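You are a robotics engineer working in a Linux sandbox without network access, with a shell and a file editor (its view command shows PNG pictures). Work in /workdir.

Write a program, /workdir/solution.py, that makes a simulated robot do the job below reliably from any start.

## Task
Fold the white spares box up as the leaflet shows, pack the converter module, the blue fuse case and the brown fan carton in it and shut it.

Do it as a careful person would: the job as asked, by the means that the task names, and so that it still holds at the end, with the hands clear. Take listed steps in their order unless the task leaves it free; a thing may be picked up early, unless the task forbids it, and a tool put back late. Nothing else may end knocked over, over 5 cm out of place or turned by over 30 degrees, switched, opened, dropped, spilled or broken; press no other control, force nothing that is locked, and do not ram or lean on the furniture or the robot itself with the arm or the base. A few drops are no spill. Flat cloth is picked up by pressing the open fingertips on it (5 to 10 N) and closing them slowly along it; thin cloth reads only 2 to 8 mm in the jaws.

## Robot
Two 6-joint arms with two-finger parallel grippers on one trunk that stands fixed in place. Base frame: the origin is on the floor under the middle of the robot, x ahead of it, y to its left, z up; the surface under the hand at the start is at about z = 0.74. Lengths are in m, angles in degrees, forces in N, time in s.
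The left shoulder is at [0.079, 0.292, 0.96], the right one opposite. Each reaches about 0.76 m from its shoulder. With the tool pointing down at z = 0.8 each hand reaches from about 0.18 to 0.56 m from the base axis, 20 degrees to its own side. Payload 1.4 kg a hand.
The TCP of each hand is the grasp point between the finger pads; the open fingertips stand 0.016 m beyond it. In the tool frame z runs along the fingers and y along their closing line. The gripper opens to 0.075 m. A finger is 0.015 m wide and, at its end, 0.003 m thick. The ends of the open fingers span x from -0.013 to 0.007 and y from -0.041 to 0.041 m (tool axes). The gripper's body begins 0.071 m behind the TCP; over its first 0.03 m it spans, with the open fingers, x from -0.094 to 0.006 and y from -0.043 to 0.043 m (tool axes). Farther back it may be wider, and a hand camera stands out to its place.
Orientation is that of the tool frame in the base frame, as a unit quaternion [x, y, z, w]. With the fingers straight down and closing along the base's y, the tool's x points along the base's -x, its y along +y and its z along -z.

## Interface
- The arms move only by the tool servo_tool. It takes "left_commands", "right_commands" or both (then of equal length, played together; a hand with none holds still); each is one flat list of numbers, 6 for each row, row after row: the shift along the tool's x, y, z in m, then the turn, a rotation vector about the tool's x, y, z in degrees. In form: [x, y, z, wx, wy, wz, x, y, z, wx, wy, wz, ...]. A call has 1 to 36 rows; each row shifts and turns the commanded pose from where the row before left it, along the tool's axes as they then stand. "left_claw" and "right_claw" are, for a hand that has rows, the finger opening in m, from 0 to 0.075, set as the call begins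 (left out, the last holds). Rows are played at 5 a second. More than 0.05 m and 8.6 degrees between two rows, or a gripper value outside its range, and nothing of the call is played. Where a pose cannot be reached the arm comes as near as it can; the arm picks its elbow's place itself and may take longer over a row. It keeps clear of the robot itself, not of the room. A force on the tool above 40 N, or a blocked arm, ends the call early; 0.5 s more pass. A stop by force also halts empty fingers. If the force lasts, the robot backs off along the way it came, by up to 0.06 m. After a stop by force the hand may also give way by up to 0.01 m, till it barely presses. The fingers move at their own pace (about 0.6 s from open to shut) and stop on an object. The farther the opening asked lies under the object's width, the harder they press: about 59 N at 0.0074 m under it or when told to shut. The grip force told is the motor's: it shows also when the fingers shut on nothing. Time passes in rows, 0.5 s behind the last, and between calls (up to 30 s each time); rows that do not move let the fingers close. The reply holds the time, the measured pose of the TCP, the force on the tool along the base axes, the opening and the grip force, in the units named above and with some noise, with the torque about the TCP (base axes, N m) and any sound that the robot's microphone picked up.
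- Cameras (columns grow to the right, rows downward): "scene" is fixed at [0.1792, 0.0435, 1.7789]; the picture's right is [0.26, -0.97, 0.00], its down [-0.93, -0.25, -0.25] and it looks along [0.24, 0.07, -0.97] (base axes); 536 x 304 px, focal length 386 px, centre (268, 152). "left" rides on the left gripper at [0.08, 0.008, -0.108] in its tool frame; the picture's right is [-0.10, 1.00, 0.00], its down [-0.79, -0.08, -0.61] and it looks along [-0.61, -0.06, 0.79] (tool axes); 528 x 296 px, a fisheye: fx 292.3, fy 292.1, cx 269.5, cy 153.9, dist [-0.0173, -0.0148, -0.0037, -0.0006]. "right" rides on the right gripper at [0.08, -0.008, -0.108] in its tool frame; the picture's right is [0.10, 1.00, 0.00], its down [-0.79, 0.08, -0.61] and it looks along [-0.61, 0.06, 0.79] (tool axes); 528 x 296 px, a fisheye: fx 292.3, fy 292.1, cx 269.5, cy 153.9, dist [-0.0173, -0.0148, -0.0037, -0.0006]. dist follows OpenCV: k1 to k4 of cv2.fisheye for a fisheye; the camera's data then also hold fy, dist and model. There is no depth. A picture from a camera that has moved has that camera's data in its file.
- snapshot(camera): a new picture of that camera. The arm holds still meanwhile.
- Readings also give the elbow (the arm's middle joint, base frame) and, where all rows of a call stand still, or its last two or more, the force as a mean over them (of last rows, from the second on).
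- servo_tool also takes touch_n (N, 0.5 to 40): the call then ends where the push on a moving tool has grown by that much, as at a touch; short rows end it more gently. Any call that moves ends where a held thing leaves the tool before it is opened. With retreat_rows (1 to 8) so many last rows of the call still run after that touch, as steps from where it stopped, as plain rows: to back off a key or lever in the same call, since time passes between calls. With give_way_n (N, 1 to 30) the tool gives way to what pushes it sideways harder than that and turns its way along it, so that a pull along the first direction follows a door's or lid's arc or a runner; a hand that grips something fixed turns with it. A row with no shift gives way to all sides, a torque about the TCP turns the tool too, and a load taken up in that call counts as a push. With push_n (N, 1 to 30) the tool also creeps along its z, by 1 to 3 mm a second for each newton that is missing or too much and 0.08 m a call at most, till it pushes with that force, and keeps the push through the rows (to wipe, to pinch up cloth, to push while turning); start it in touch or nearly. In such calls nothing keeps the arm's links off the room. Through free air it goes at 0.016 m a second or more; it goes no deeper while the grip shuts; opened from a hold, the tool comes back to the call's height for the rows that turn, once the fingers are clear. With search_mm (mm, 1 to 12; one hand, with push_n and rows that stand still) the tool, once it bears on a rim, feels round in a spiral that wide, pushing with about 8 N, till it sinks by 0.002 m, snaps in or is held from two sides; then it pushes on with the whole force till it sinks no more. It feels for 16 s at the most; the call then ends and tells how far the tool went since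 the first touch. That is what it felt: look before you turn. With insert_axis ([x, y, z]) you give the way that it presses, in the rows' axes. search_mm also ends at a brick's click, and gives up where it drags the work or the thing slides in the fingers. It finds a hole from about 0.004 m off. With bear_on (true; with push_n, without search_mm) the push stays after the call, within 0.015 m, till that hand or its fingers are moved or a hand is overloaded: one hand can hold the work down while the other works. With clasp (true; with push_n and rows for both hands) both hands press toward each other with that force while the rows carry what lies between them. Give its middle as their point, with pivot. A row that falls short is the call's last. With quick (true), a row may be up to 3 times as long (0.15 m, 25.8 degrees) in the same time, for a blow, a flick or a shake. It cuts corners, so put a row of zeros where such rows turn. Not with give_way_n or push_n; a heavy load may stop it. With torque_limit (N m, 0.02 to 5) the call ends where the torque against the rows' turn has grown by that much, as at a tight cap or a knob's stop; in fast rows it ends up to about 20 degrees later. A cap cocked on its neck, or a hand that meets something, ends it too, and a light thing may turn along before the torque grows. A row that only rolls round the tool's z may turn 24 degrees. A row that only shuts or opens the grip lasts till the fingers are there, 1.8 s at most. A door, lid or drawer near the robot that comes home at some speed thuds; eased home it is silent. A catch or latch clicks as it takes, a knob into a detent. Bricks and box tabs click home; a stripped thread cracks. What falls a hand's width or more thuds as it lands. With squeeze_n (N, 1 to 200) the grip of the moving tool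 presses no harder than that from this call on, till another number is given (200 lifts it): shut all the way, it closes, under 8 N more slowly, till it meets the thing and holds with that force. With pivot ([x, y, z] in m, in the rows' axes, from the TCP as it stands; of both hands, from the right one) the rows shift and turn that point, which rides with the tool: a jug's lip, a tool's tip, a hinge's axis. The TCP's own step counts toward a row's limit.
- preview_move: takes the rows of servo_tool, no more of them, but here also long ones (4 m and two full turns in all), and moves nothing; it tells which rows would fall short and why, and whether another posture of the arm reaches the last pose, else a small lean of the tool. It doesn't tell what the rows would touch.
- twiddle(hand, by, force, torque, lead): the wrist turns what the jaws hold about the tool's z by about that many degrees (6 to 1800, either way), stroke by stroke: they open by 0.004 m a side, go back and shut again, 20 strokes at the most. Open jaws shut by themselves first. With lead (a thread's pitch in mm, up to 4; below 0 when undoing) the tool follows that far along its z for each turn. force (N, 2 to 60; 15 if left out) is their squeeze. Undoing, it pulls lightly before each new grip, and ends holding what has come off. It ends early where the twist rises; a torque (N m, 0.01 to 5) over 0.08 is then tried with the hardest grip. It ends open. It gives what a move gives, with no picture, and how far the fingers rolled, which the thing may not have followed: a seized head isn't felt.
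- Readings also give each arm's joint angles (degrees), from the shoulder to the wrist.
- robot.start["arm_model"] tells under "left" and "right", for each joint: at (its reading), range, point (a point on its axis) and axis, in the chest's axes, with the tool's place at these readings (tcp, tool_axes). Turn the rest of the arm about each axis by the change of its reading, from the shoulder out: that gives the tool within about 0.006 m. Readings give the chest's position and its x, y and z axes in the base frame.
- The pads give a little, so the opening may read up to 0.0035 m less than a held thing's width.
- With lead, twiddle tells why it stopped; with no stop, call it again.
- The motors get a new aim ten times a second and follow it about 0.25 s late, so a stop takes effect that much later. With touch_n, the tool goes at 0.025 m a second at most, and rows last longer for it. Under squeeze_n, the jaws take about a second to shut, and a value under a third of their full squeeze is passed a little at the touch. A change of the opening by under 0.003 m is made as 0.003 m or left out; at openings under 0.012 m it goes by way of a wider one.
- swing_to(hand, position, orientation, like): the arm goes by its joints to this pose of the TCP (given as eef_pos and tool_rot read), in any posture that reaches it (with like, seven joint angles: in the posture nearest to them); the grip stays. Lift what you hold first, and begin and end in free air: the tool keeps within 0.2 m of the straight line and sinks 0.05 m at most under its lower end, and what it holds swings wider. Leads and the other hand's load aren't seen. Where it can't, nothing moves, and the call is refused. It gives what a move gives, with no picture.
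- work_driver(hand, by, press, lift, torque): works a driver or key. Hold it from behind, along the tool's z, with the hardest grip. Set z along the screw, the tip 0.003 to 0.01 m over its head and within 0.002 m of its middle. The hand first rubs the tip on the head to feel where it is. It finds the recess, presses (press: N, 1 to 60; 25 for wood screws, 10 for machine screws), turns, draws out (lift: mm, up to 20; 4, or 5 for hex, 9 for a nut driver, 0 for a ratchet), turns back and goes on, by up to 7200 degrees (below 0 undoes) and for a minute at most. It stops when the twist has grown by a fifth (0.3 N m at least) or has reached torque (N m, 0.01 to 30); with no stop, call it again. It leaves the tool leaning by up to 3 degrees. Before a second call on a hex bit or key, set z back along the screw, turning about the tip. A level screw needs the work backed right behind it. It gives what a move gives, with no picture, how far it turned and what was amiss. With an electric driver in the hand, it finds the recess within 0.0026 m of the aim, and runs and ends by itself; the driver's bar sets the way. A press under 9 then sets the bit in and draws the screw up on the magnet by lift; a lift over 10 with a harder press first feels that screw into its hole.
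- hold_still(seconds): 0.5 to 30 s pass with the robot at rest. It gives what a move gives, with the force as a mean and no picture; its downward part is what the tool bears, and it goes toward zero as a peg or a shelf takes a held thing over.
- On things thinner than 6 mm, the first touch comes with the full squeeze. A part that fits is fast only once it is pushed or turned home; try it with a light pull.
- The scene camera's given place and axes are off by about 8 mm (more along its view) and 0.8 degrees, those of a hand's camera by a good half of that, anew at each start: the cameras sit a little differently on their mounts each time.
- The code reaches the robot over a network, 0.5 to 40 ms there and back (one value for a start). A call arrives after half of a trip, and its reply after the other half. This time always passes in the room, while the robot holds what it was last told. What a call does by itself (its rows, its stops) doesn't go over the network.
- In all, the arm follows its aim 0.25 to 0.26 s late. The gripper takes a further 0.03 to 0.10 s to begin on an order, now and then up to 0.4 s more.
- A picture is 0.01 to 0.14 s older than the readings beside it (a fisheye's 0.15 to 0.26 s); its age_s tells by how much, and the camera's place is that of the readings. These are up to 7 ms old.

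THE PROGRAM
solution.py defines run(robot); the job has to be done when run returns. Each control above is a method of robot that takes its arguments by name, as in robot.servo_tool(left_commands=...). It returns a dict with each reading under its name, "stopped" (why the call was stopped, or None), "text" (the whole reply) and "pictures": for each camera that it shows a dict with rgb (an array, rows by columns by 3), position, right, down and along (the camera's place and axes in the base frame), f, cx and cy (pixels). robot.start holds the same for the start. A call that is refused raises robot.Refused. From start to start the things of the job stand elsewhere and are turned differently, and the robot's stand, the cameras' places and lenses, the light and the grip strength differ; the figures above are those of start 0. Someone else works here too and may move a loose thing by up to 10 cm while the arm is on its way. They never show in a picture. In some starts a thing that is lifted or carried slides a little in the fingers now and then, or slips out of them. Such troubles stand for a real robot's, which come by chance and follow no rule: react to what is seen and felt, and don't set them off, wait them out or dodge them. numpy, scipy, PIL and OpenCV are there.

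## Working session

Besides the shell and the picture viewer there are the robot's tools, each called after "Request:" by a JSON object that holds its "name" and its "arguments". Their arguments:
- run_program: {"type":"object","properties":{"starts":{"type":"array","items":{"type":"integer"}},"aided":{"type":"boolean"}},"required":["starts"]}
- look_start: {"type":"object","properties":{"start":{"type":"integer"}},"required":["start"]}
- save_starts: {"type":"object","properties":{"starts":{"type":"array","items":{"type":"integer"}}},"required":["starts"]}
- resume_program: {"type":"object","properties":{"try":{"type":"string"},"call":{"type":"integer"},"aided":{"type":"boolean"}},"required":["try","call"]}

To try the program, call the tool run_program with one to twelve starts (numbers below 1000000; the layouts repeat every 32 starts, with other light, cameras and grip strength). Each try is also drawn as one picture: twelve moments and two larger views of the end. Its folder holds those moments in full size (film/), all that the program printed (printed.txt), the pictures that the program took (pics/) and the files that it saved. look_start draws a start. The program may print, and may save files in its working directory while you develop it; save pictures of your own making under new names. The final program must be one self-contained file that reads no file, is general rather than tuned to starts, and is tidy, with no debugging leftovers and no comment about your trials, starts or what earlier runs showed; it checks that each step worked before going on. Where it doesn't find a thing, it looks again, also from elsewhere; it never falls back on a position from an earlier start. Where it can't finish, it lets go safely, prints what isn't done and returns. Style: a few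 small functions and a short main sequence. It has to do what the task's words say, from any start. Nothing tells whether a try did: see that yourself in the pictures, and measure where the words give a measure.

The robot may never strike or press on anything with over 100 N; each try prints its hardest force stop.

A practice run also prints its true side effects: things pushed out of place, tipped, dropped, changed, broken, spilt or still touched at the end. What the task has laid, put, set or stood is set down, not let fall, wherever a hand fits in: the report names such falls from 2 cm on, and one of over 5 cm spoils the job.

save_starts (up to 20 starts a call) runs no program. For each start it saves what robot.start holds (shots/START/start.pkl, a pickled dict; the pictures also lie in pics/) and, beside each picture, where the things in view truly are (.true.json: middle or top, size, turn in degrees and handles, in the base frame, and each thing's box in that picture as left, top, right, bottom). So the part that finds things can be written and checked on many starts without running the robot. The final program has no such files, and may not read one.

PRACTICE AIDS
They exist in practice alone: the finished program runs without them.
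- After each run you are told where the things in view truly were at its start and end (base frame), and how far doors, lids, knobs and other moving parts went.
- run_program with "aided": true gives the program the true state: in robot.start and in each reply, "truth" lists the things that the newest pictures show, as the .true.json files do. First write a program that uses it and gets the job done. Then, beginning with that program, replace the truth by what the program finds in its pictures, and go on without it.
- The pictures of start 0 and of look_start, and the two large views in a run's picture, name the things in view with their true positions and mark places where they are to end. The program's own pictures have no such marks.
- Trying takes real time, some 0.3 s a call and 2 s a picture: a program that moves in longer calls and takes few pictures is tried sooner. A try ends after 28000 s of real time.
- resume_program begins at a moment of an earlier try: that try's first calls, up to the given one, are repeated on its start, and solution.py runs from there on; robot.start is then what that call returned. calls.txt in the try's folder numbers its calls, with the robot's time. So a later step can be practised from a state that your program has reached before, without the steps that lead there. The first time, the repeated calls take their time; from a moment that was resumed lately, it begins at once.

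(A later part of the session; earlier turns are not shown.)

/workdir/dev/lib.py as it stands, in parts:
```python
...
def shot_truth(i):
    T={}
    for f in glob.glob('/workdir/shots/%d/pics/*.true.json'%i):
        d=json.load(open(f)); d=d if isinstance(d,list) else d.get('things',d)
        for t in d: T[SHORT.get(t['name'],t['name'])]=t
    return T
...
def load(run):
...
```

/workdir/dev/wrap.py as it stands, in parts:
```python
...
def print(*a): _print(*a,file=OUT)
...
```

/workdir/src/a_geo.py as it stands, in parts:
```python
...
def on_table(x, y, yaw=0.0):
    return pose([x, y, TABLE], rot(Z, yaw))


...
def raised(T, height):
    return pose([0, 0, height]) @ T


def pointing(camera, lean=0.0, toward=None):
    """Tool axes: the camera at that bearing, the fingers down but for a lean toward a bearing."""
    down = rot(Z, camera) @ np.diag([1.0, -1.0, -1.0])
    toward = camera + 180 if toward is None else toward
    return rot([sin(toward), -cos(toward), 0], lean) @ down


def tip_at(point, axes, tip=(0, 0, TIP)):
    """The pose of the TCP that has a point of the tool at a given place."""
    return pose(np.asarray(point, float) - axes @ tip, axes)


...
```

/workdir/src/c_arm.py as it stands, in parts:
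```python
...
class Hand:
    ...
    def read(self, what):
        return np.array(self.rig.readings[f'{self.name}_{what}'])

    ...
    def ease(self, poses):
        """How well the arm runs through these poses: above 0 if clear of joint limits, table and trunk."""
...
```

View /workdir/start0/pics/000_scene.png

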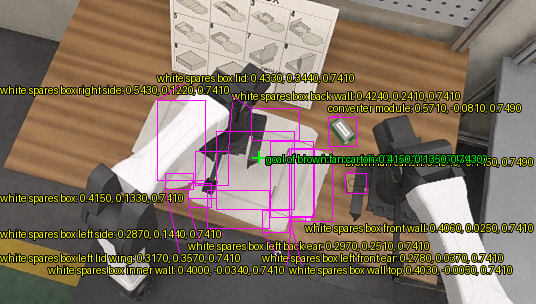

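```bash
cd /workdir; cat dev/act.py
```

```text
from plan import *
def best_q(A,T,q0=None):
    rs=[]
    for j6 in(-80,0,80):
        s=A.at.copy(); s[5]=j6; rs.append(A.ik(T,s))
    return min(rs,key=lambda r:r[1])[0]
def up(T,z): T=T.copy(); T[2,3]=max(T[2,3],z); return T
def travel(g,h,T,z=.85,claw=None):
    """to the true pose T by way of height z"""
    A=g.arm[h]; kw={} if claw is None else {h+'_claw':claw/1000}
    q0=A.ik(up(true(g,h),z),g.q(h)+g.dq[h])[0]; q1=best_q(A,up(T,z))
    if true(g,h)[2,3]<z-.005: g.go(**{h:A.fk(q0-g.dq[h])})
    n=int(np.abs(q1-q0).max()/12)+1; W=[]
    for k in range(1,n+1):
        q=q0+(q1-q0)*k/n; X=A.fk(q)
        if X[2,3]<z-.01: q=A.ik(up(X,z),q)[0]
        W.append(A.fk(q-g.dq[h]))
    g.go(**{h:W},step=.045,turn=8,squeeze_n=200,**kw)
    g.go(**{h:load(g,h,T)})
def settle(g,h,T,n=2,F=None,pt=(0,0,TZ)):
    A=g.arm[h]; off=np.zeros(6)
    for _ in range(n):
        off=off+.7*(A.ik(T,g.q(h)+g.dq[h])[0]-g.dq[h]-g.q(h)); g.go(**{h:load(g,h,T,F,pt,off=off)})
    return off
def crease(g,o,u,way,hands=H,leans=(0,-15,15,-30,30)):
    r=[x for x in options(g.arm,g.B,o,u,way,leans,n=99) if x[1] in hands][0]; print(r)
    c=Crease(g,r[1],r[2],u,r[3],r[4]); c.true=lambda *w:creaseT(g.B,r[2],u,r[3],r[4],*w)
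    return c
def slide(g,h,Tb,B1):
    """carry the pinched box to B1; Tb: tool pose in the box frame"""
    B0=g.B; d=inv(B0)@B1; n=int(max(np.linalg.norm(d[:2,3])/.025,abs(yawof(d))/6))+1
    W=[pose(B0[:3,3]+(B1[:3,3]-B0[:3,3])*k/n,rot([0,0,1],yawof(B0)+yawof(d)*k/n))@Tb for k in range(1,n+1)]
    g.go(**{h:[load(g,h,T) for T in W]}); settle(g,h,W[-1]); g.B=B1
def park(g,h):
    s=1 if h=='left' else -1
    travel(g,h,pose([.30,.36*s,.97],DOWN),claw=75)
def ratchet(c,key,r,tops=(20,32,32,32,32,32),sq=16,F=28,b0=-2.5,hold=8):
    g=c.g; a=lambda: round(sum(g.truth[k]['now'] for k in key.split()),1)
    for i,top in enumerate(tops):
        e=r*np.cos(np.radians(a())); w=e+10; d=min(20,(75-e)*.62)
        c.go((-d,12,75,b0),claw=75,squeeze_n=200); c.go((-d,3,75,b0,3),step=.005); c.go((-d/2-5,3,w,b0,3),claw=w,still=1)
        c.go((-d/2-5,3,w,b0,F)); c.go((-d/2-5,3,w,b0,F),claw=w-3.5,still=1); f0=g.r[c.h+'_grasp_force']
        c.go((-d/2-5,3,w,b0,F),claw=0,squeeze_n=sq,still=2); a1=a(); w=c.gap()
        if w<25: print('pinched',a1); return True
        c.go((-8,3,w,top/2,F),(-6,3,w-3,top,F),turn=6,still=1); a2=a(); g.call('hold_still',seconds=hold); o=(a2,a(),round(c.gap()))
        c.go((-6,3,c.gap()+8,top,8),claw=min(75,c.gap()+8),still=1,squeeze_n=200); c.go((-10,3,75,top,3),claw=75,still=1); c.go((-15,12,75,0)); g.B=truebox(g)
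        print(g.n,'squeezed',a1,f0,round(w),'top',o,'rest',a())
def bt(g,tip,z,x,pt=(0,0,TZ)): return g.B@at(np.array(tip,float)/1000,frame(z,x),pt)
def lean(az,deg):
    """tool direction, deg off the vertical toward azimuth az"""
    a,d=np.radians([az,deg]); return np.array([np.cos(a)*np.sin(d),np.sin(a)*np.sin(d),-np.cos(d)])
def hold(g,h,spot,z,x,F=25):
    T=lambda k:bt(g,np.r_[spot,3]-np.array(z)*k,z,x)
    print('hold margin',np.round(margin(g.arm[h],[T(0)])[:3],3))
    travel(g,h,T(80),claw=0); g.go(**{h:load(g,h,T(8))}); settle(g,h,T(8),1); g.go(**{h:load(g,h,T(0),[0,0,-3])},step=.004); g.go(**{h:load(g,h,T(0),[0,0,-F])})
def unhold(g,h,d=.08):
    X=true(g,h); g.go(**{h:[load(g,h,X),load(g,h,pose(X[:3,3]+[0,0,d],X[:3,:3]))]},step=.02)
def ear(g,h,sx,sy,z,x,key,top=135,r=42,zt=32,hold=20):
    sk='sR' if sx>0 else 'sL'; th=np.radians(g.truth[sk]['now']); out=53*np.cos(th)
    def P(a,zz=zt,o=0):
        a=np.radians(a); d=np.array([-sx*np.sin(a),sy*np.cos(a)]); n=np.array([sx*np.cos(a),sy*np.sin(a)])
        return bt(g,np.r_[np.array([sx*101.5,sy*78.2])+r*d+(8+o)*n,zz],z,x)
    print('ear margin',np.round(margin(g.arm[h],[P(a) for a in(0,60,top)])[:3],3))
    travel(g,h,P(0,75,out+10),claw=0); g.go(**{h:load(g,h,P(0,zt,out+10))}); o=[]
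    for a in range(0,top+1,15):
        g.go(**{h:load(g,h,P(a))}); o.append((a,g.truth[key]['now'],g.truth[sk]['now']))
    print(o); rep(g,key,[h]); g.call('hold_still',seconds=hold); m=g.truth[key]['now']
    g.go(**{h:[load(g,h,P(a)) for a in(top-20,top-40,top-60,top-75)]+[load(g,h,P(top-75,80))]}); print('max',m,'rest',g.truth[key]['now'],g.truth[sk]['now'])
def earT(B,sx,sy,a,cs,r=36,zt=30,o=0):
    a=np.radians(a); d=np.array([-sx*np.sin(a),sy*np.cos(a),0]); n=np.array([sx*np.cos(a),sy*np.sin(a),0])
    return B@pose([sx*.1015,0,.0015],rot([0,sx,0],6*min(1,a/1.2)))@at((np.array([0,sy*78.2,zt])+r*d+o*n)/1000,frame([0,0,-1],cs*d))
def ear(g,h,sx,sy,cs,top=128,hold=30):
    key='e'+('f' if sy<0 else 'b')+('R' if sx>0 else 'L'); sk='s'+key[2]; P=lambda a,**k:earT(g.B,sx,sy,a,cs,**k)
    m=margin(g.arm[h],[P(a) for a in(0,60,top)]); print(key,'margin',np.round(m[:3],3))
    travel(g,h,P(0,zt=75,o=12),claw=55); g.go(**{h:load(g,h,P(0,o=12))}); off=settle(g,h,P(0,o=12),1)
    g.go(**{h:load(g,h,P(0),off=off),h+'_claw':0},still=4); o=[(g.r[h+'_finger_gap'],g.truth[sk]['now'])]
    for a in (30,60,90,110,top):
        g.go(**{h:[load(g,h,P(a-10),off=off),load(g,h,P(a),off=off)]}); o.append((a,g.truth[key]['now'],g.truth[sk]['now'],g.r[h+'_ft_torque'][2]))
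    g.call("hold_still",seconds=hold); m=g.truth[key]['now']
    g.go(**{h:[load(g,h,P(a)) for a in(top-15,95,80)]}); g.go(**{h:load(g,h,P(80)),h+'_claw':.03},still=2); g.go(**{h:load(g,h,P(80,zt=85))}); rep(g,'max %.0f'%m,[h])
def regrip(g,h,o,u,B1,cam,th=70):
    c=Crease(g,h,o,u,cam,0); c.true=lambda *w:creaseT(g.B,o,u,cam,0,*w)
    travel(g,h,c.true(-15,70,55,0),claw=55); c.go((-15,25,55,0)); c.go((-1.5,25,3,0),claw=0,still=4)
    slide(g,h,inv(g.B)@c.true(-1.5,25,3,0),B1); c.go((-15,25,55,0),claw=55,still=2); c.go((-15,75,55,0))
TS=np.array([(0,0,10,6),(-8,0,-15,17),(-22,0,-45,32)]+[(x,y,-88,22) for x in(-76,-44,-12) for y in(-25,25)]+[(80,0,-108,24),(40,0,-115,14),(-43,0,-125,42)])/1000
def spheres(A,q):
    T,p,_=A.chain(q); t=np.linspace(0,1,6)[:,None]; w=app(T,TS[-1,:3])
    P=np.vstack([app(T,TS[:,:3]),p[1]+(p[2]-p[1])*t,p[2]+(p[3]-p[2])*t,p[3]+(p[4]-p[3])*t[::2],p[4]+(w-p[4])*t[::2]])
    return P,np.r_[TS[:,3],[.047]*15,[.042]*3]
def clear(a,b): return (np.linalg.norm(a[0][:,None]-b[0][None],axis=2)-a[1][:,None]-b[1][None]).min()
def other(h): return H[h=='left']
def autohold(g,h,spots,Ts,F=10,dry=False):
    o=other(h); sp=[spheres(g.arm[o],best_q(g.arm[o],T)) for T in Ts]; out=[]; A=g.arm[h]
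    for s in spots:
        p=app(g.B,np.r_[s,3]/1000); az=np.degrees(np.arctan2(*(p-A.pt[0])[1::-1]))
        for da,l in((0,0),(0,15),(0,30),(-45,25),(45,25),(0,40)):
            for ca in(90,-90,180):
                R=frame(lean(az+da,l),lean(az+ca,90)); m,low,beam,qs=margin(A,[at(p,R)])
                if m>0:
                    c=min(clear(spheres(A,qs[0]),v) for v in sp)
                    out.append((min(m,20)+min(c*1000-60,0)/2+min(beam*1000-70,0)/2+min(low*1000-55,0)/2-l/8,s,da,l,ca,int(m),int(c*1000),int(beam*1000),int(low*1000),g.B[:3,:3].T@R))
    b=max(out,key=lambda r:r[0]); print('holder',b[:-1])
    if not dry: hold(g,h,b[1],b[-1][:,2],b[-1][:,0],F)

def radhold(g,h,s,da,l,ca,F=10):
    p=app(g.B,np.r_[s,3]/1000); az=np.degrees(np.arctan2(*(p-g.arm[h].pt[0])[1::-1])); R=g.B[:3,:3].T@frame(lean(az+da,l),lean(az+ca,90))
    hold(g,h,s,R[:,2],R[:,0],F)
class Wall(Crease):
    """way point: finger A's tip (inward, up), gap, tilt (+ = body inward), force (inward, down)"""
    def true(s,i,z,gap,b,*F): return creaseT(s.g.B,s.o*1000,s.u,s.cam,s.lean,-i,z,gap,b)
    def T(s,i,z,gap,b,Fi=0,Fd=0):
        g=s.g; sg=-np.sign(frame([0,0,-1],s.cam)[:,1]@s.u); pt=(0,sg*gap/2000,TZ); g.pt={s.h:pt}
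        return load(g,s.h,s.true(i,z,gap,b),g.B[:3,:3]@(-s.u*Fi-[0,0,Fd]),pt,off=getattr(s,'off',0))
def ang(g,keys): return ' '.join('%s %.0f'%(k,g.truth[k]['now']) for k in keys.split())
def brief(g,h,tag,keys):
    B=truebox(g); T=inv(B)@true(g,h)
    print(g.n,tag,np.round(app(T,g.pt[h])*1000).astype(int),'F',np.round(B[:3,:3].T@g.F(h)).astype(int),'g%.0f'%(g.r[h+'_finger_gap']*1000),ang(g,keys),'t',g.truth['white spares box']['tilt'],*[v for k,v in g.r.items() if 'sound' in k or 'hear' in k])
CAP=np.array([5,5,4,20,20,8.])
def follow(c,*way,ds=9,gain=.7,extra=0,cb=None):
    g=c.g; h=c.h; A=g.arm[h]; c.off=getattr(c,'off',0)+np.zeros(6)
    for w in way:
        w=np.array(w,float); w0=np.array(getattr(c,'w',w),float); n=max(1,int(np.ceil(np.abs((w-w0)[:4]*[1,1,.7,1.5]).max()/ds)))
        for k in list(range(1,n+1))+[n]*extra:
            v=w0+(w-w0)*k/n; kw={'claw':v[2] if v[2]>3.1 else 0} if abs(w[2]-w0[2])>1 else {}
            c.go(v,**kw)
            c.off=np.clip(c.off+gain*(A.ik(c.true(*v),g.q(h)+g.dq[h])[0]-g.dq[h]-g.q(h)),-CAP,CAP)
        c.w=w
        if cb: cb(w)
def hinge_torque(c):
    g=c.g; h=c.h; B=truebox(g); ax=B[:3,:3]@np.cross(c.u,[0,0,1]); p=app(B,c.o)
    return -float(ax@(np.array(g.r[h+'_ft_torque'])+np.cross(true(g,h)[:3,3]-p,g.F(h))))
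K='fw wt iw sL sR efL efR'
def four_ears(g):
    park(g,'right'); radhold(g,'right',(0,-172),0,30,90); g.B=truebox(g)
    for e in[(1,1,1),(1,-1,1),(-1,1,-1)]: ear(g,'left',*e)
    unhold(g,'right'); g.B=truebox(g); radhold(g,'right',(75,-175),50,35,135); g.B=truebox(g)
    ear(g,'left',-1,-1,-1); unhold(g,'right'); park(g,'right'); g.snap('scene'); g.B=truebox(g)
def inner_up(g,B1):
    c=crease(g,[(-25,-134.5,0)],(0,-1,0),[(-12,3,70,0),(-8,3,50,25),(-8,3,45,50)],['left'],(0,))
    travel(g,c.h,c.true(-12,70,75,0),claw=75); g.snap(c.h)
    ratchet(c,'wt iw',58.8,tops=(30,40,40,40,40,40),hold=30,b0=-4)
    g.B=truebox(g); c=Wall(g,'left',(-25,-134.5,0),(0,-1,0),(-1,0,0))
    c.go((18,3,18,0)); c.go((12,3,40,0),claw=40,still=2,squeeze_n=200); c.go((10,25,40,0)); g.B=truebox(g); c.go((-3,25,3,0),claw=0,still=4); g.B=truebox(g)
    slide(g,'left',inv(g.B)@c.true(-3,25,3,0),B1); c.go((5,25,50,0),claw=50,still=2); c.go((5,90,50,0)); g.B=truebox(g)
def front_up(g,h='right'):
    c=Wall(g,h,(-10,-81.5,0),(0,-1,0),(-1,0,0),-20)
    def P(a,p):
        r=np.radians; return (-53*np.cos(r(a))-33*np.cos(r(p))-2*np.sin(r(p)),1.5+53*np.sin(r(a))+32*np.sin(r(p)),3,p-90)
    travel(g,h,c.true(-75,85,50,-25),claw=50); c.go((-52,38,50,-25)); c.off=settle(g,h,c.true(-52,38,50,-25),1)
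    c.go(P(0,65),claw=0,still=4); brief(g,h,'pinch',K); c.w=P(0,65)
    follow(c,*[P(a,65+a*.4) for a in(20,40,55,70)]); brief(g,h,'up',K)
    g.call('hold_still',seconds=30); c.off=0; c.go(P(50,75)); c.go((-25,80,50,-15),claw=50,still=2); c.go((-40,125,75,-15),claw=75); c.go((-100,125,75,-15),(-100,70,75,-15)); g.B=truebox(g); brief(g,h,'free',K); g.snap(h)
class Roll(Wall):
    """way point: finger B's tip (inward, up), gap, tilt (+ = body inward), force (inward, down)"""
    def true(s,i,z,gap,b,*F):
        t=np.radians(b); return creaseT(s.g.B,s.o*1000,s.u,s.cam,s.lean,-(i+gap*np.cos(t)),z-gap*np.sin(t),gap,b)
    def T(s,i,z,gap,b,Fi=0,Fd=0):
        g=s.g; sg=np.sign(frame([0,0,-1],s.cam)[:,1]@s.u); pt=(0,sg*gap/2000,TZ); g.pt={s.h:pt}
        return load(g,s.h,s.true(i,z,gap,b),g.B[:3,:3]@(-s.u*Fi-[0,0,Fd]),pt,off=getattr(s,'off',0))
def polar(r,a,o=0): 
    a=np.radians(a); return (-r*np.cos(a)-o*np.sin(a),1.5+r*np.sin(a)-o*np.cos(a))
def ear(g,h,sx,sy,cs,top=142,hold=30,r=44,zt=33):
    key='e'+('f' if sy<0 else 'b')+('R' if sx>0 else 'L'); sk='s'+key[2]; P=lambda a,zt=zt,o=0:earT(g.B,sx,sy,a,cs,r,zt,o)
    m=margin(g.arm[h],[P(a) for a in(0,60,top)])
    travel(g,h,P(0,zt=75,o=12),claw=55); g.go(**{h:load(g,h,P(0,o=12))}); off=settle(g,h,P(0,o=12),1)
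    g.go(**{h:load(g,h,P(0),off=off),h+'_claw':0},still=4); o=[g.r[h+'_finger_gap']]
    for a in (60,110,top):
        g.go(**{h:[load(g,h,P(b),off=off) for b in range(a-(45 if a<120 else 20),a+1,5)]}); o.append((a,g.truth[key]['now'],g.truth[sk]['now']))
    g.call("hold_still",seconds=hold); mx=g.truth[key]['now']
    g.go(**{h:[load(g,h,P(a)) for a in(top-15,top-30,95,88)]}); g.go(**{h:load(g,h,P(88)),h+'_claw':.03},still=2); g.go(**{h:load(g,h,P(88,zt=85))})
    print(g.n,key,'margin %.0f'%m[0],o,'max',mx,'rest',g.truth[key]['now'],sk,g.truth[sk]['now'])
def AB(A,zB,iB=-3):
    return (iB,zB,np.hypot(A[0]-iB,A[1]-zB),-np.degrees(np.arctan2(A[1]-zB,A[0]-iB)))
def AG(A,gap,b):
    t=np.radians(b); return (A[0]-gap*np.cos(t),A[1]+gap*np.sin(t),gap,b)
def anchor(g,h):
    g.anc=(h,app(true(g,h),[0,0,TZ]),g.B.copy())
_take=Rig.take
def take(s,r):
    _take(s,r)
    if getattr(s,'anc',None) and 'clock' in r:
        h,p,B=s.anc; s.B=B.copy(); s.B[:2,3]+=(app(true(s,h),[0,0,TZ])-p)[:2]
Rig.take=take
def PR(fw,wt,iw,r,o=2):
    d=lambda a:np.array([-np.cos(np.radians(a)),np.sin(np.radians(a))])
    return np.array([0,1.5])+53*d(fw)+6.8*d(fw+wt)+r*d(fw+wt+iw)+o*d(fw+wt+iw-90)
def wall(g,h,o,u,cam,ln=0): return Wall(g,h,o,u,cam,ln)
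def passes(c,key,L=53.5,d=15,F=28,sq=16,top=32,n=6,hold=8):
    g=c.g; a=lambda: round(sum(g.truth[k]['now'] for k in key.split()),1); b0=-5
    travel(g,c.h,c.true(d,70,75,b0),claw=75); c.go((d,12,75,b0)); c.off=settle(g,c.h,c.true(d,12,75,b0),1)
    c.go((d,3,75,b0,0,3),step=.005); c.go((d,3,75,b0,0,F)); w=75
    for i in range(n):
        c.go((d,3,w-5,b0,0,F),claw=0,squeeze_n=sq,still=5); w=c.gap(); o=[a(),round(w,1)]
        t=top if i else 22
        c.go((d,3,w-1,t/2,0,F),(d,3,w-5,t,0,F),turn=5,still=2); w1=c.gap(); o+=[a(),round(w1,1)]
        if w1<40: c.go((d,3,w1,t,0,F),still=2); w1=c.gap(); o+=[a(),round(w1,1)]
        g.call('hold_still',seconds=30 if w1<30 else hold); o+=[a(),round(c.gap())]
        c.go((d,3,(w1+w)/2+3,t,0,F*.6),claw=min(75,(w1+w)/2+3),squeeze_n=200,still=1)
        c.go((d,3,w+2,t/2,0,F*.6),claw=min(75,w+2)); c.go((d,3,w+2,b0,0,F)); w=w+2
        brief(g,c.h,str(o),key)
        if w1<30: break
    c.go((d,3,w,0),still=1); c.go((d,12,w,0)); g.B=truebox(g)
def closing(c,key,d=42,F=25,t=28):
    g=c.g
    c.go((d,12,75,0),claw=75,still=1); c.go((d,3,75,0,0,3),step=.005); c.go((d,3,75,5,0,F)); brief(g,c.h,'down',key)
    for w,b in((62,t*.7),(50,t),(40,t),(32,t),(27,t),(23,t)):
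        c.go((d,3,w,b,0,F),claw=w,still=1); brief(g,c.h,'%d f%.0f'%(w,g.r[c.h+'_grasp_force']),key)
    g.call('hold_still',seconds=30); brief(g,c.h,'held',key)
    for w,b in((35,t),(50,t),(62,t*.7),(75,5)): c.go((d,3,w,b,0,F*.6),claw=w)
    c.go((d,3,75,0)); c.go((d,75,75,0)); brief(g,c.h,'rest',key); g.B=truebox(g)
def passes(c,key,L=53.5,F=28,sq=16,top=32,n=6,hold=8,goal=88,dmax=44):
    g=c.g; a=lambda: round(sum(g.truth[k]['now'] for k in key.split()),1); r=np.radians
    for i in range(n):
        a0=a(); e=L*np.cos(r(a0))+1.5*np.sin(r(a0)); b0=-4.5 if a0<6 else 0; d=min(69-e,dmax+4); w=d+e-3
        if i==0: travel(g,c.h,c.true(d,70,75,b0),claw=75)
        c.go((d,12,75,b0),claw=75); c.off=settle(g,c.h,c.true(d,12,75,b0),1)
        c.go((d,3,75,b0,0,3),step=.005); d-=4; c.go((d,3,w,b0,0,3),claw=w,still=1); c.go((d,3,w,b0,0,F))
        c.go((d,3,w,b0,0,F),claw=0,squeeze_n=sq,still=2); w=c.gap(); o=[a(),round(w,1)]
        t=top if i else 25
        if w>30: c.go((d,3,w-2,t/2,0,F),(d,3,w-7,t,0,F),turn=5,still=2)
        else: c.go((d,3,w,t,0,F),turn=5,still=2)
        w1=c.gap(); o+=[a(),round(w1,1)]
        if w1<42: c.go((d,3,w1,t,0,F),still=2); w1=c.gap(); o+=[a(),round(w1,1)]
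        g.call('hold_still',seconds=30 if w1<35 else hold); w1=c.gap(); o+=[a(),round(w1)]
        c.go((d,3,w1+10,t,0,F*.4),claw=min(75,w1+10),squeeze_n=200,still=1)
        c.go((d,3,75,t*.7,0,5),claw=75,still=1); c.go((d,3,75,0,0,2),(d,12,75,0)); g.B=truebox(g)
        brief(g,c.h,'d%.0f '%d+str(o)+' box %s %.1f'%(np.round(g.B[:2,3]*1000),yawof(g.B)),key)
        if a()>goal: break
    c.go((d,75,75,0))
def passes(c,key,L=53.5,F=20,sq=8,top=36,n=6,hold=30,first=True):
    g=c.g; a=lambda: round(sum(g.truth[k]['now'] for k in key.split()),1); r=np.radians
    for i in range(n):
        a0=a(); e=L*np.cos(r(a0))+1.5*np.sin(r(a0)); b0=-4.5 if a0<6 else 0; d=min(71-e,22); w=d+e-1
        if i==0 and first: travel(g,c.h,c.true(d,70,75,b0),claw=75)
        c.go((d,12,75,b0),claw=75); c.off=settle(g,c.h,c.true(d,12,75,b0),1)
        c.go((d,3,75,b0,0,3),step=.005); d-=2; c.go((d,3,w,b0,0,3),claw=w,still=1); c.go((d,3,w,b0,0,F))
        c.go((d,3,w,b0,0,F),claw=0,squeeze_n=sq if a0<30 else 2*sq,still=2); w=c.gap(); o=[a(),round(w,1)]
        if w<25: print('pinched',o); return
        t=top; c.go((d-4,3,w-6,t/2,0,F),(d-10,3,w-14,t,0,F),turn=5,still=2); d-=10
        g.call('hold_still',seconds=hold); w1=c.gap(); o+=[a(),round(w1)]
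        c.go((d,3,w1+10,t,0,F*.4),claw=min(75,w1+10),squeeze_n=200,still=1)
        c.go((d,3,75,t*.7,0,5),claw=75,still=1); c.go((d,3,75,0,0,2),(d,12,75,0)); g.B=truebox(g)
        brief(g,c.h,'d%.0f '%d+str(o)+' box %s %.1f'%(np.round(g.B[:2,3]*1000),yawof(g.B)),key)
def upright(c,key,b=34):
    g=c.g; c.go((0,3,6,0,0,2)); c.go((4,5,14,0),claw=14,squeeze_n=200); c.go((4,25,14,0)); g.B=truebox(g); c.go((1.5,25,3,0),claw=0,still=2); brief(g,c.h,'pinch',key)
    S=lambda b:(lambda s:(-s[0],s[1],s[2],s[3]))(swing(c,b,r=23.5))
    c.go(*[S(x) for x in np.linspace(0,b,6)[1:]],still=1); g.call('hold_still',seconds=30); brief(g,c.h,'swung',key)
    c.go(*[S(x) for x in np.linspace(b,0,4)[1:]]); g.B=truebox(g)
def closing(c,key,d=46,F=25,t=28):
    g=c.g
    c.go((d,12,75,0),claw=75,still=1); c.off=settle(g,c.h,c.true(d,12,75,0),1); c.go((d+3,3,75,0,0,3),step=.005); c.go((d+6,3,75,3,0,F)); brief(g,c.h,'down',key)
    for w,b in((54,5),(52,t*.6),(48,t),(40,t),(34,t),(29,t),(25,t),(22,t)):
        c.go((d+6,3,w,b,0,F),claw=w,still=1); brief(g,c.h,'%d f%.0f'%(w,g.r[c.h+'_grasp_force']),key)
    g.call('hold_still',seconds=30); brief(g,c.h,'held',key)
    for w,b in((35,t),(50,t),(62,t*.7),(75,5)): c.go((d,3,w,b,0,F*.6),claw=w)
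    c.go((d,3,75,0)); c.go((d,75,75,0)); brief(g,c.h,'rest',key); g.B=truebox(g)
def tab(g,tag,h='right'):
    t=g.truth; f,w,i=[t[k]['now'] for k in('fw','wt','iw')]; p=PR(f,w,i,54.9,0); x=g.r['text']
    print(g.n,tag,f,w,i,'tab y %.2f z %.2f'%(p[0]-81.5,p[1]),'gap %.1f F %.0f'%(g.r[h+'_finger_gap']*1000,g.r[h+'_grasp_force']),np.round(g.F(h)),[l for l in x.split('\n') if any(k in l.lower() for k in('click','sound','heard','microph'))])
def passes(c,key,L=53.5,F=22,top=36,n=7,hold=30,first=True):
    g=c.g; a=lambda: round(sum(g.truth[k]['now'] for k in key.split()),1); r=np.radians
    for i in range(n):
        a0=a(); e=L*np.cos(r(a0))+1.5*np.sin(r(a0)); b0=-4.5 if a0<6 else 0; d=min(71-e,22); w=d+e-1
        if i==0 and first: travel(g,c.h,c.true(d,70,75,b0),claw=75); g.snap(c.h)
        c.go((d,12,75,b0),claw=75); c.off=settle(g,c.h,c.true(d,12,75,b0),1)
        c.go((d,3,75,b0,0,3),step=.005); d-=2; c.go((d,3,w,b0,0,3),claw=w,still=1); c.go((d+4,3,w,b0,0,F))
        c.go((d+4,3,w-3,b0,0,F),claw=0,squeeze_n=15 if a0<6 or a0>30 else 10,still=2); w=c.gap(); o=[a(),round(w,1)]
        if w<25: print('pinched',o); g.call('hold_still',seconds=30); c.go((0,3,6,0,0,2)); c.go((d,12,75,0),claw=75,squeeze_n=200); g.B=truebox(g); return
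        t=top; c.go((d-4,3,w-6,t/2,0,F),(d-10,3,w-14,t,0,F),turn=5,still=2); d-=10
        g.call('hold_still',seconds=hold); w1=c.gap(); o+=[a(),round(w1)]
        c.go((d,3,w1+10,t,0,F*.4),claw=min(75,w1+10),squeeze_n=200,still=1)
        c.go((d,3,75,t*.7,0,5),claw=75,still=1); c.go((d,3,75,0,0,2),(d,12,75,0)); g.B=truebox(g)
        brief(g,c.h,'d%.0f '%d+str(o)+' box %s %.1f'%(np.round(g.B[:2,3]*1000),yawof(g.B)),key)
        if a()>50: return
def closing(c,key,d=46,F=22,t=28,ws=(40,34,29)):
    g=c.g
    c.go((d,12,75,0),claw=75,still=1); c.off=settle(g,c.h,c.true(d,12,75,0),1); c.go((d+3,3,75,0,0,3),step=.005); c.go((d+6,3,75,3,0,F)); o=[]
    for w,b in[(d+8,5),(d+6,t*.6),(d+2,t)]+[(w,t) for w in ws]:
        c.go((d+6,3,w,b,0,F),claw=w,still=1); o.append((w,g.truth[key]['now'],round(g.r[c.h+'_grasp_force'])))
    g.call('hold_still',seconds=30); brief(g,c.h,str(o),key)
    for w,b in((35,t),(50,t),(62,t*.7),(75,5)): c.go((d,3,w,b,0,F*.6),claw=w)
    c.go((d,3,75,0)); c.go((d,75,75,0)); brief(g,c.h,'rest',key); g.B=truebox(g)
def flatten(c,key,d=50,F=15,end=12):
    g=c.g
    travel(g,c.h,c.true(d,75,75,0),claw=75); g.snap(c.h); g.B=truebox(g)
    c.go((d,12,75,0),claw=75,still=1); c.off=settle(g,c.h,c.true(d,12,75,0),1); c.go((d+2,3,75,0,0,3),step=.005); c.go((d+4,3,75,3,0,F)); o=[]
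    for w,b in[(d+8,5),(d+5,17),(d+1,27),(40,27),(33,27),(29,25),(27,18),(26,end)]:
        c.go((d+4,3,w,b,0,F),claw=w,still=1); o.append((w,g.truth[key]['now'],round(g.r[c.h+'_grasp_force'])))
    g.call('hold_still',seconds=30); brief(g,c.h,str(o),key)
    for w,b in((29,25),(38,27),(50,27),(62,18),(75,5)): c.go((d,3,w,b,0,F*.6),claw=w)
    c.go((d,3,75,0)); c.go((d,75,75,0)); g.B=truebox(g); brief(g,c.h,'rest box %s %.1f'%(np.round(g.B[:2,3]*1000),yawof(g.B)),key)
import cal as _cal
def truebox(g):
    b=g.truth['white spares box']; c=np.array(b['centre']); c[2]=0.74
    return pose(c,rot([0,0,1],b['yaw']+getattr(g,'yaw0',0)))
KL='bw lid fl wL wR'
def lidup(g,top=92,hold=30):
    c=Wall(g,'left',(0,81.5,0),(0,1,0),(-1,0,0),-25)
    def P(th,gap=3):
        t=th/3; r=np.radians; d=np.array([-204*np.cos(r(th))+20*np.sin(r(t)),1.5+204*np.sin(r(th))+20*np.cos(r(t))])
        return (d[0]+gap/2*np.cos(r(t)),d[1]-gap/2*np.sin(r(t)),gap,t)
    for cam in((-1,0,0),(1,0,0)):
        c.cam=np.array(cam,float); m=margin(g.arm['left'],[c.true(*P(t)) for t in(0,30,60,90)]); print(cam,np.round(m[:3],3))
        if m[0]>3: break
    w=P(0,40); travel(g,'left',c.true(w[0],80,40,0),claw=40); c.go(w); c.off=settle(g,'left',c.true(*w),1); c.go(P(0),claw=0,still=3); brief(g,'left','pinch',KL)
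    for th in(30,60,top):
        c.go(*[P(t) for t in np.linspace(th-25,th,4)],still=1); brief(g,'left','up',KL)
    g.call('hold_still',seconds=hold); brief(g,'left','held',KL)
    c.go(*[P(t) for t in np.linspace(top,62,4)]); c.go(P(62,50),claw=50,still=1); w=P(62,50); c.go((w[0]+25,w[1]+65,50,15)); brief(g,'left','free',KL)
class Tip(Wall):
    """way point: y, z of the finger that is at side s (+1: +y finger), gap, tilt (+ = body toward -y), force y, down"""
    def __init__(s,g,h,x,side,ln): Wall.__init__(s,g,h,(x,0,0),(0,1,0),(-1,0,0),ln); s.side=side
    def true(s,y,z,gap,b,*F):
        t=np.radians(b)
        if s.side>0: y,z=y-gap*np.cos(t),z-gap*np.sin(t)
        return creaseT(s.g.B,s.o*1000,s.u,s.cam,s.lean,y,z,gap,b)
    def T(s,y,z,gap,b,Fy=0,Fd=0):
        g=s.g; sg=s.side*np.sign(frame([0,0,-1],s.cam)[:,1]@s.u); pt=(0,sg*gap/2000,TZ); g.pt={**getattr(g,'pt',{}),s.h:pt}
        return load(g,s.h,s.true(y,z,gap,b),g.B[:3,:3]@[0,Fy,-Fd],pt,off=getattr(s,'off',0))
def show(c,tag):
    g=c.g; c.T(*c.w); B=truebox(g); brief(g,c.h,tag+' box %s %.0f'%(np.round(B[:2,3]*1000),yawof(B)),KL)
```

```bash
cd /workdir; ls runs/076_start0 runs/078_start9; cat > /tmp/t.py <<'E'
exec(open('/workdir/dev/lib.py').read())
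for i in range(32):
    T=shot_truth(i); b=T['box']
    s='%2d box %3.0f %3.0f %4.0f |'%(i,b['centre'][0]*1000,b['centre'][1]*1000,b['yaw'])
    for n in('converter module','blue fuse case','brown fan carton'):
        t=T.get(n); s+=' %4.0f %4.0f r%3.0f |'%(t['centre'][0]*1000,t['centre'][1]*1000,np.hypot(t['centre'][0]*1000-60,t['centre'][1]*1000+300)) if t else '        -       |'
    print(s)
class R: pass
r=R(); r.start=pickle.load(open('shots/0/start.pkl','rb')); rig=Rig(r); h=rig.right
print(h.arm.limits)
for box in((400,75),(430,75),(400,40),(430,40),(400,0),(430,0)):
    F=on_table(*box); o=[]
    for spot,cam in(((42,32),180),((-42,32),180),((0,-30),270),((52,20),270),((-52,20),270)):
        o.append([int(h.ease([raised(F@tip_at([*spot,8],pointing(cam,l)),z) for z in(0,70)])) for l in(0,12,24)])
    print(box,o)
E
python3 /tmp/t.py
```

```text
runs/076_start0:
calls.txt
film
film.png
log.pkl
pics
printed.txt
solution.py
state_888.pkl
state_903.pkl

runs/078_start9:
calls.txt
film
film.png
log.pkl
out.txt
pics
printed.txt
solution.py
state_11.pkl
state_50.pkl
state_91.pkl
 0 box 415 133   -5 |  571  -81 r556 |  406 -308 r346 |  434 -145 r405 |
 1 box 376 102   -3 |  631  -24 r634 |  373 -229 r321 |  340 -150 r318 |
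 2 box 517 124   22 |  518 -207 r467 |  355 -137 r337 |  346 -303 r286 |
 3 box 389 181  -23 |  558  -89 r541 |  377 -158 r347 |  456  -59 r464 |
 4 box 435 233    3 |  533  -67 r527 |  565 -201 r515 |  324 -141 r308 |
 5 box 439 263    0 |  616  -34 r616 |  356  -69 r375 |  473  -16 r501 |
 6 box 381 340  -29 |  519  -32 r532 |  361 -171 r327 |  375  -19 r422 |
 7 box 515 206   31 |  410  -32 r441 |  692  -27 r688 |  510  -74 r504 |
 8 box 437  88   14 |  521 -351 r464 |  661 -241 r604 |  525 -223 r471 |
 9 box 366 229   13 |  618  -66 r605 |  422  -51 r439 |  454 -134 r428 |
10 box 458 269   -3 |  350  -24 r400 |  577   20 r608 |  517  -99 r499 |
11 box 426 112   12 |  384 -221 r333 |  565 -152 r526 |  543 -279 r483 |
12 box 485  75   34 |  716 -178 r667 |  394 -167 r360 |  512 -214 r460 |
13 box 468 198    5 |  300  -60 r339 |  307 -206 r264 |  577  -58 r571 |
14 box 433 116    8 |  656 -142 r617 |  480 -245 r424 |  442 -141 r414 |
15 box 519  44   32 |  417 -175 r378 |  531 -253 r473 |  624 -187 r575 |
16 box 409 278   30 |  586  -69 r574 |  336  -19 r394 |  483  -85 r475 |
17 box 431 192  -19 |  503  -62 r503 |  360 -153 r334 |  514 -261 r456 |
18 box 455 140  -30 |  678   30 r701 |  359 -141 r339 |  497 -165 r457 |
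19 box 456 110   34 |  592 -187 r544 |  407 -252 r350 |  402 -150 r373 |
20 box 401 126   11 |  404 -147 r376 |  270 -117 r279 |  331 -285 r271 |
21 box 424 104    5 |  541 -260 r483 |  477 -165 r438 |  421 -256 r364 |
22 box 504 164 -172 |  584 -330 r525 |  383 -219 r333 |  595 -240 r538 |
23 box 319 136   11 |  554 -202 r504 |  376 -251 r320 |  294 -191 r258 |
24 box 503 115  -21 |  590 -166 r547 |  405 -268 r346 |  494 -149 r460 |
25 box 439 118   20 |  328 -174 r296 |  521 -123 r494 |  515 -277 r456 |
26 box 504 171   45 |  642  -80 r622 |  471 -202 r423 |  428  -52 r444 |
27 box 342  69    2 |  466 -216 r415 |  348 -250 r292 |  544 -142 r509 |
28 box 388 283   -4 |  345  -77 r362 |  237  -15 r335 |  449  -60 r457 |
29 box 451 137    9 |  517 -164 r477 |  370 -132 r353 |  365 -274 r306 |
30 box 404  52    0 |  248 -262 r192 |  411 -253 r354 |  503 -306 r443 |
31 box 478 194   30 |  492 -246 r435 |  343 -145 r323 |  555  -76 r543 |
[[-148.  -88.    2.  -88.    2. -118.]
 [ 173.  118.  175.   88.  178.  118.]]
(400, 75) [[-50, -17, 17], [-7, 20, 6], [6, 20, 20], [-49, -15, 19], [-3, 20, 20]]
(430, 75) [[-69, -35, -9], [-17, 13, 20], [-1, 20, 20], [-67, -34, -10], [-7, 20, 20]]
(400, 40) [[-29, -1, 20], [12, 20, 6], [16, 20, 20], [-27, -1, 20], [15, 20, 20]]
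(430, 40) [[-49, -14, 20], [-3, 20, 20], [9, 20, 20], [-46, -14, 17], [7, 20, 20]]
(400, 0) [[-4, 20, 20], [20, 20, 6], [20, 20, 20], [-12, 20, 20], [20, 20, 20]]
(430, 0) [[-28, 10, 20], [14, 20, 20], [18, 20, 20], [-22, 4, 20], [18, 20, 20]]
```

```bash
cd /workdir; for r in 045 060 061 063 067 069; do echo "#### $r"; sed -n '/^def run/,$p' runs/${r}_start0/solution.py | cut -c1-330; done 2>&1 | head -120
```

```text
#### 045
def run(robot):
    g=resume(robot,'042_start0',383)
    try: main(g)
    finally: g.dump()
def main(g):
    g.snap('scene'); g.B=truebox(g); h='right'
    unhold(g,'left'); g.B=truebox(g)
    c=crease(g,[(-25,-134.5,0)],(0,-1,0),[(-12,3,70,0),(-8,3,50,25)],['left'],(0,))
    travel(g,c.h,c.true(-12,70,75,0),claw=75); g.snap(c.h)
    ratchet(c,'wt iw',58.8,tops=(35,),hold=.5,b0=-4,sq=12); print(ang(g,K))
    g.B=truebox(g); hold(g,'left',(-10,35),lean(-90,15),(-1,0,0),25); g.snap('scene'); g.B=truebox(g); print(ang(g,K)); g.save()
    c=Roll(g,h,(-10,-81.5,0),(0,-1,0),(-1,0,0),-20); cb=lambda w:brief(g,h,np.round(w[:4]),K)
    travel(g,h,c.true(-128,70,75,-58),claw=75); g.snap(h); c.go((-128,8,75,-58)); c.off=settle(g,h,c.true(-128,8,75,-58),1); c.go((-128,0,75,-58,0,2)); cb((0,0))
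    c.go((-100,0,75,-58,1,2)); cb((0,0)); c.w=(-100,0,75,-58)
    follow(c,(-96,12,75,-58),*[(*polar(92,a,2),75,-58) for a in(20,35,50)],cb=cb); g.call('hold_still',seconds=10)
    follow(c,(*polar(92,15,2),75,-58),(-125,20,75,-58),cb=cb,ds=25); g.save()
    c.go((-125,22,3,-52),claw=0,still=2); c.w=(-125,22,3,-52)
    follow(c,(-105,24,3,-52),*[(*polar(95,a,4),3,-52) for a in(25,45,65,80,88)],cb=cb,ds=14); g.save()
    follow(c,AG((14,97),30,-55),AB((30,87),38),AB((42,72),33),AB((48,56),28),AB((46,36),24),AB((34,21),18),AB((20,15),15),cb=cb,extra=1); g.snap(h); g.save()
    c.go((-3,15,10,0),claw=0,still=3,squeeze_n=15); cb((0,0)); c.go((-3,15,10,0),claw=0,still=3,squeeze_n=200); cb((0,0)); g.snap(h); g.save()
#### 060
def run(robot):
    g=resume(robot,'051_start0',400)
    try: main(g)
    finally: g.dump()
def main(g):
    g.snap('scene'); g.B=truebox(g); h='right'; print(g.B[:3,3],yawof(g.B),ang(g,K))
    hold(g,'left',(-10,35),lean(-90,15),(-1,0,0),22); g.snap('scene'); g.B=truebox(g); print(g.B[:3,3],g.F('left')); g.save()
    c=Roll(g,h,(-10,-81.5,0),(0,-1,0),(-1,0,0),-20); cb=lambda w:brief(g,h,np.round(w[:4]),K)
    travel(g,h,c.true(-128,70,75,-58),claw=75); g.snap(h); c.go((-128,12,75,-58)); c.off=settle(g,h,c.true(-128,12,75,-58),2); c.w=(-128,12,75,-58)
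    follow(c,(-120,4,75,-58),(-102,3,75,-58),cb=cb,ds=5)
    follow(c,(-96,12,75,-58),*[(*polar(92,a,2),75,-58) for a in(20,35,50)],cb=cb); g.call('hold_still',seconds=10)
    follow(c,(*polar(92,15,2),75,-58),(-125,20,75,-58),cb=cb,ds=25); g.save()
    c.go((-125,22,3,-52),claw=0,still=2); c.w=(-125,22,3,-52)
    follow(c,(-105,24,3,-52),*[(*PR(a,14,10,34),3,-52) for a in(20,40,60,75)],cb=cb,ds=10,extra=1); g.save()
    follow(c,AG(PR(84,16,11,34),35,-55),*[AB(PR(*p),z) for p,z in[((88,25,14,34),38),((88,40,14,34),36),((86,52,14,32),34)]],cb=cb,extra=1,ds=10); g.snap(h); g.save()
    g.call('hold_still',seconds=10)
    follow(c,*[AB(PR(*p),z) for p,z in[((82,30,10,32),36),((80,55,12,32),33),((82,70,14,30),30),((84,85,14,27),27),((85,90,20,27),25)]],cb=cb,extra=1,ds=10); g.save()
#### 061
def run(robot):
    g=resume(robot,'060_start0',488)
    try: main(g)
    finally: g.dump()
def main(g):
    g.snap('scene'); g.B=truebox(g); h='right'
    c=Roll(g,h,(-10,-81.5,0),(0,-1,0),(-1,0,0),-20); cb=lambda w:brief(g,h,np.round(w[:4]),K)
    c.w=AB(PR(85,90,20,27),25); c.off=g.arm[h].ik(g.cmd[h],g.q(h))[0]-(g.arm[h].ik(c.true(*c.w),g.q(h))[0]-g.dq[h]); print(c.off)
    follow(c,AB((25,52),25,-12),AB((22,48),22,-14),cb=cb,extra=1); g.call('hold_still',seconds=20); cb(c.w); g.snap(h); g.save()
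    follow(c,AB((22,42),22,-12),AB((22,36),20,-10),AB((20,30),18,-6),AB((16,25),16,-4),AB((12,22),16,-3),AB((9,21),17,-3),cb=cb,extra=1); g.snap(h); g.save()
#### 063
def run(robot):
    g=resume(robot,'061_start0',508)
    try: main(g)
    finally: g.dump()
def main(g):
    g.snap('scene'); g.B=truebox(g); h='right'
    c=Roll(g,h,(-10,-81.5,0),(0,-1,0),(-1,0,0),-20); cb=lambda w:brief(g,h,np.round(w[:4]),K)
    c.go((-3,12,34,-10),claw=34); cb((0,)); c.w=(-3,12,34,-10); follow(c,(-3,8,34,0),extra=1,cb=cb)
    for w in(28,22,17,13,9,5):
        c.go((-3,8,w,0),claw=w,still=2); cb((w,g.r['right_grasp_force'])); print(g.r['text'][-150:] if 'lick' in g.r['text'] else '',end='')
    g.save()
    for w in(11,14,18):
        c.go((-3,8,w,0),claw=w,still=2); cb((w,g.r['right_grasp_force'])); print(g.r['text'][-150:] if 'lick' in g.r['text'] else '',end='')
    c.go((-10,12,40,0),claw=40,still=2); cb((0,)); c.go((-10,85,40,0)); cb((0,)); g.snap(h); g.save()
#### 067
def run(robot):
    g=resume(robot,'063_start0',519)
    try: main(g)
    finally: g.dump()
def main(g):
    g.snap('scene'); g.B=truebox(g); h='right'
    def cb(tag):
        t=g.truth; f,w,i=[t[k]['now'] for k in('fw','wt','iw')]; p=PR(f,w,i,54.9,0)
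        print(g.n,tag,f,w,i,'tab y %.2f z %.2f'%(p[0]-81.5,p[1]),'gap %.1f F %.0f'%(g.r['right_finger_gap']*1000,g.r['right_grasp_force']),np.round(g.F(h)),g.r['text'][-200:] if 'lick' in g.r['text'] else '')
    X=true(g,h)
    for w in(8,8.7,7.4):
        g.go(right=g.cmd[h],right_claw=.013,still=2); g.go(right=g.cmd[h],right_claw=w/1000,still=4); cb(w)
    g.call('hold_still',seconds=10); cb('held')
    for sq in(6,10,15):
        g.go(right=g.cmd[h],right_claw=.013,squeeze_n=200,still=2); g.go(right=g.cmd[h],right_claw=0,squeeze_n=sq,still=4); cb(('sq',sq))
    g.save()
    for F in(10,18,26):
        g.go(right=load(g,h,X,[0,0,-F]),still=3); cb(F)
    g.call('hold_still',seconds=20); cb('held'); g.snap(h)
    g.go(right=load(g,h,X),right_claw=.03,squeeze_n=200,still=3); cb('open'); g.save()
#### 069
def run(robot):
    g=resume(robot,'068_start0',565)
    try: main(g)
    finally: g.dump()
def main(g):
    h='left'; g.snap('scene'); g.B=truebox(g); g.pt={h:(0,0,TZ)}
    T=lambda z:bt(g,(0,-75,z),lean(-90,22),(0,1,0)); print(margin(g.arm[h],[T(58)])[:3])
    travel(g,h,T(90),z=.86,claw=75); g.go(**{h:load(g,h,T(66))}); off=settle(g,h,T(66),2); g.snap(h)
    for F in(3,8,14,20,26):
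        r=g.go(**{h:load(g,h,T(58),[0,0,-F],off=off)},step=.005,still=2); tab(g,F,h); brief(g,h,'','')
    print(r['text'])
    g.call('hold_still',seconds=30); tab(g,'held',h); g.save()
    g.go(**{h:[load(g,h,T(58)),load(g,h,T(100))]}); tab(g,'up',h); g.snap(h); g.call('hold_still',seconds=30); tab(g,'wait',h); park(g,h); g.snap('scene'); g.save()
```

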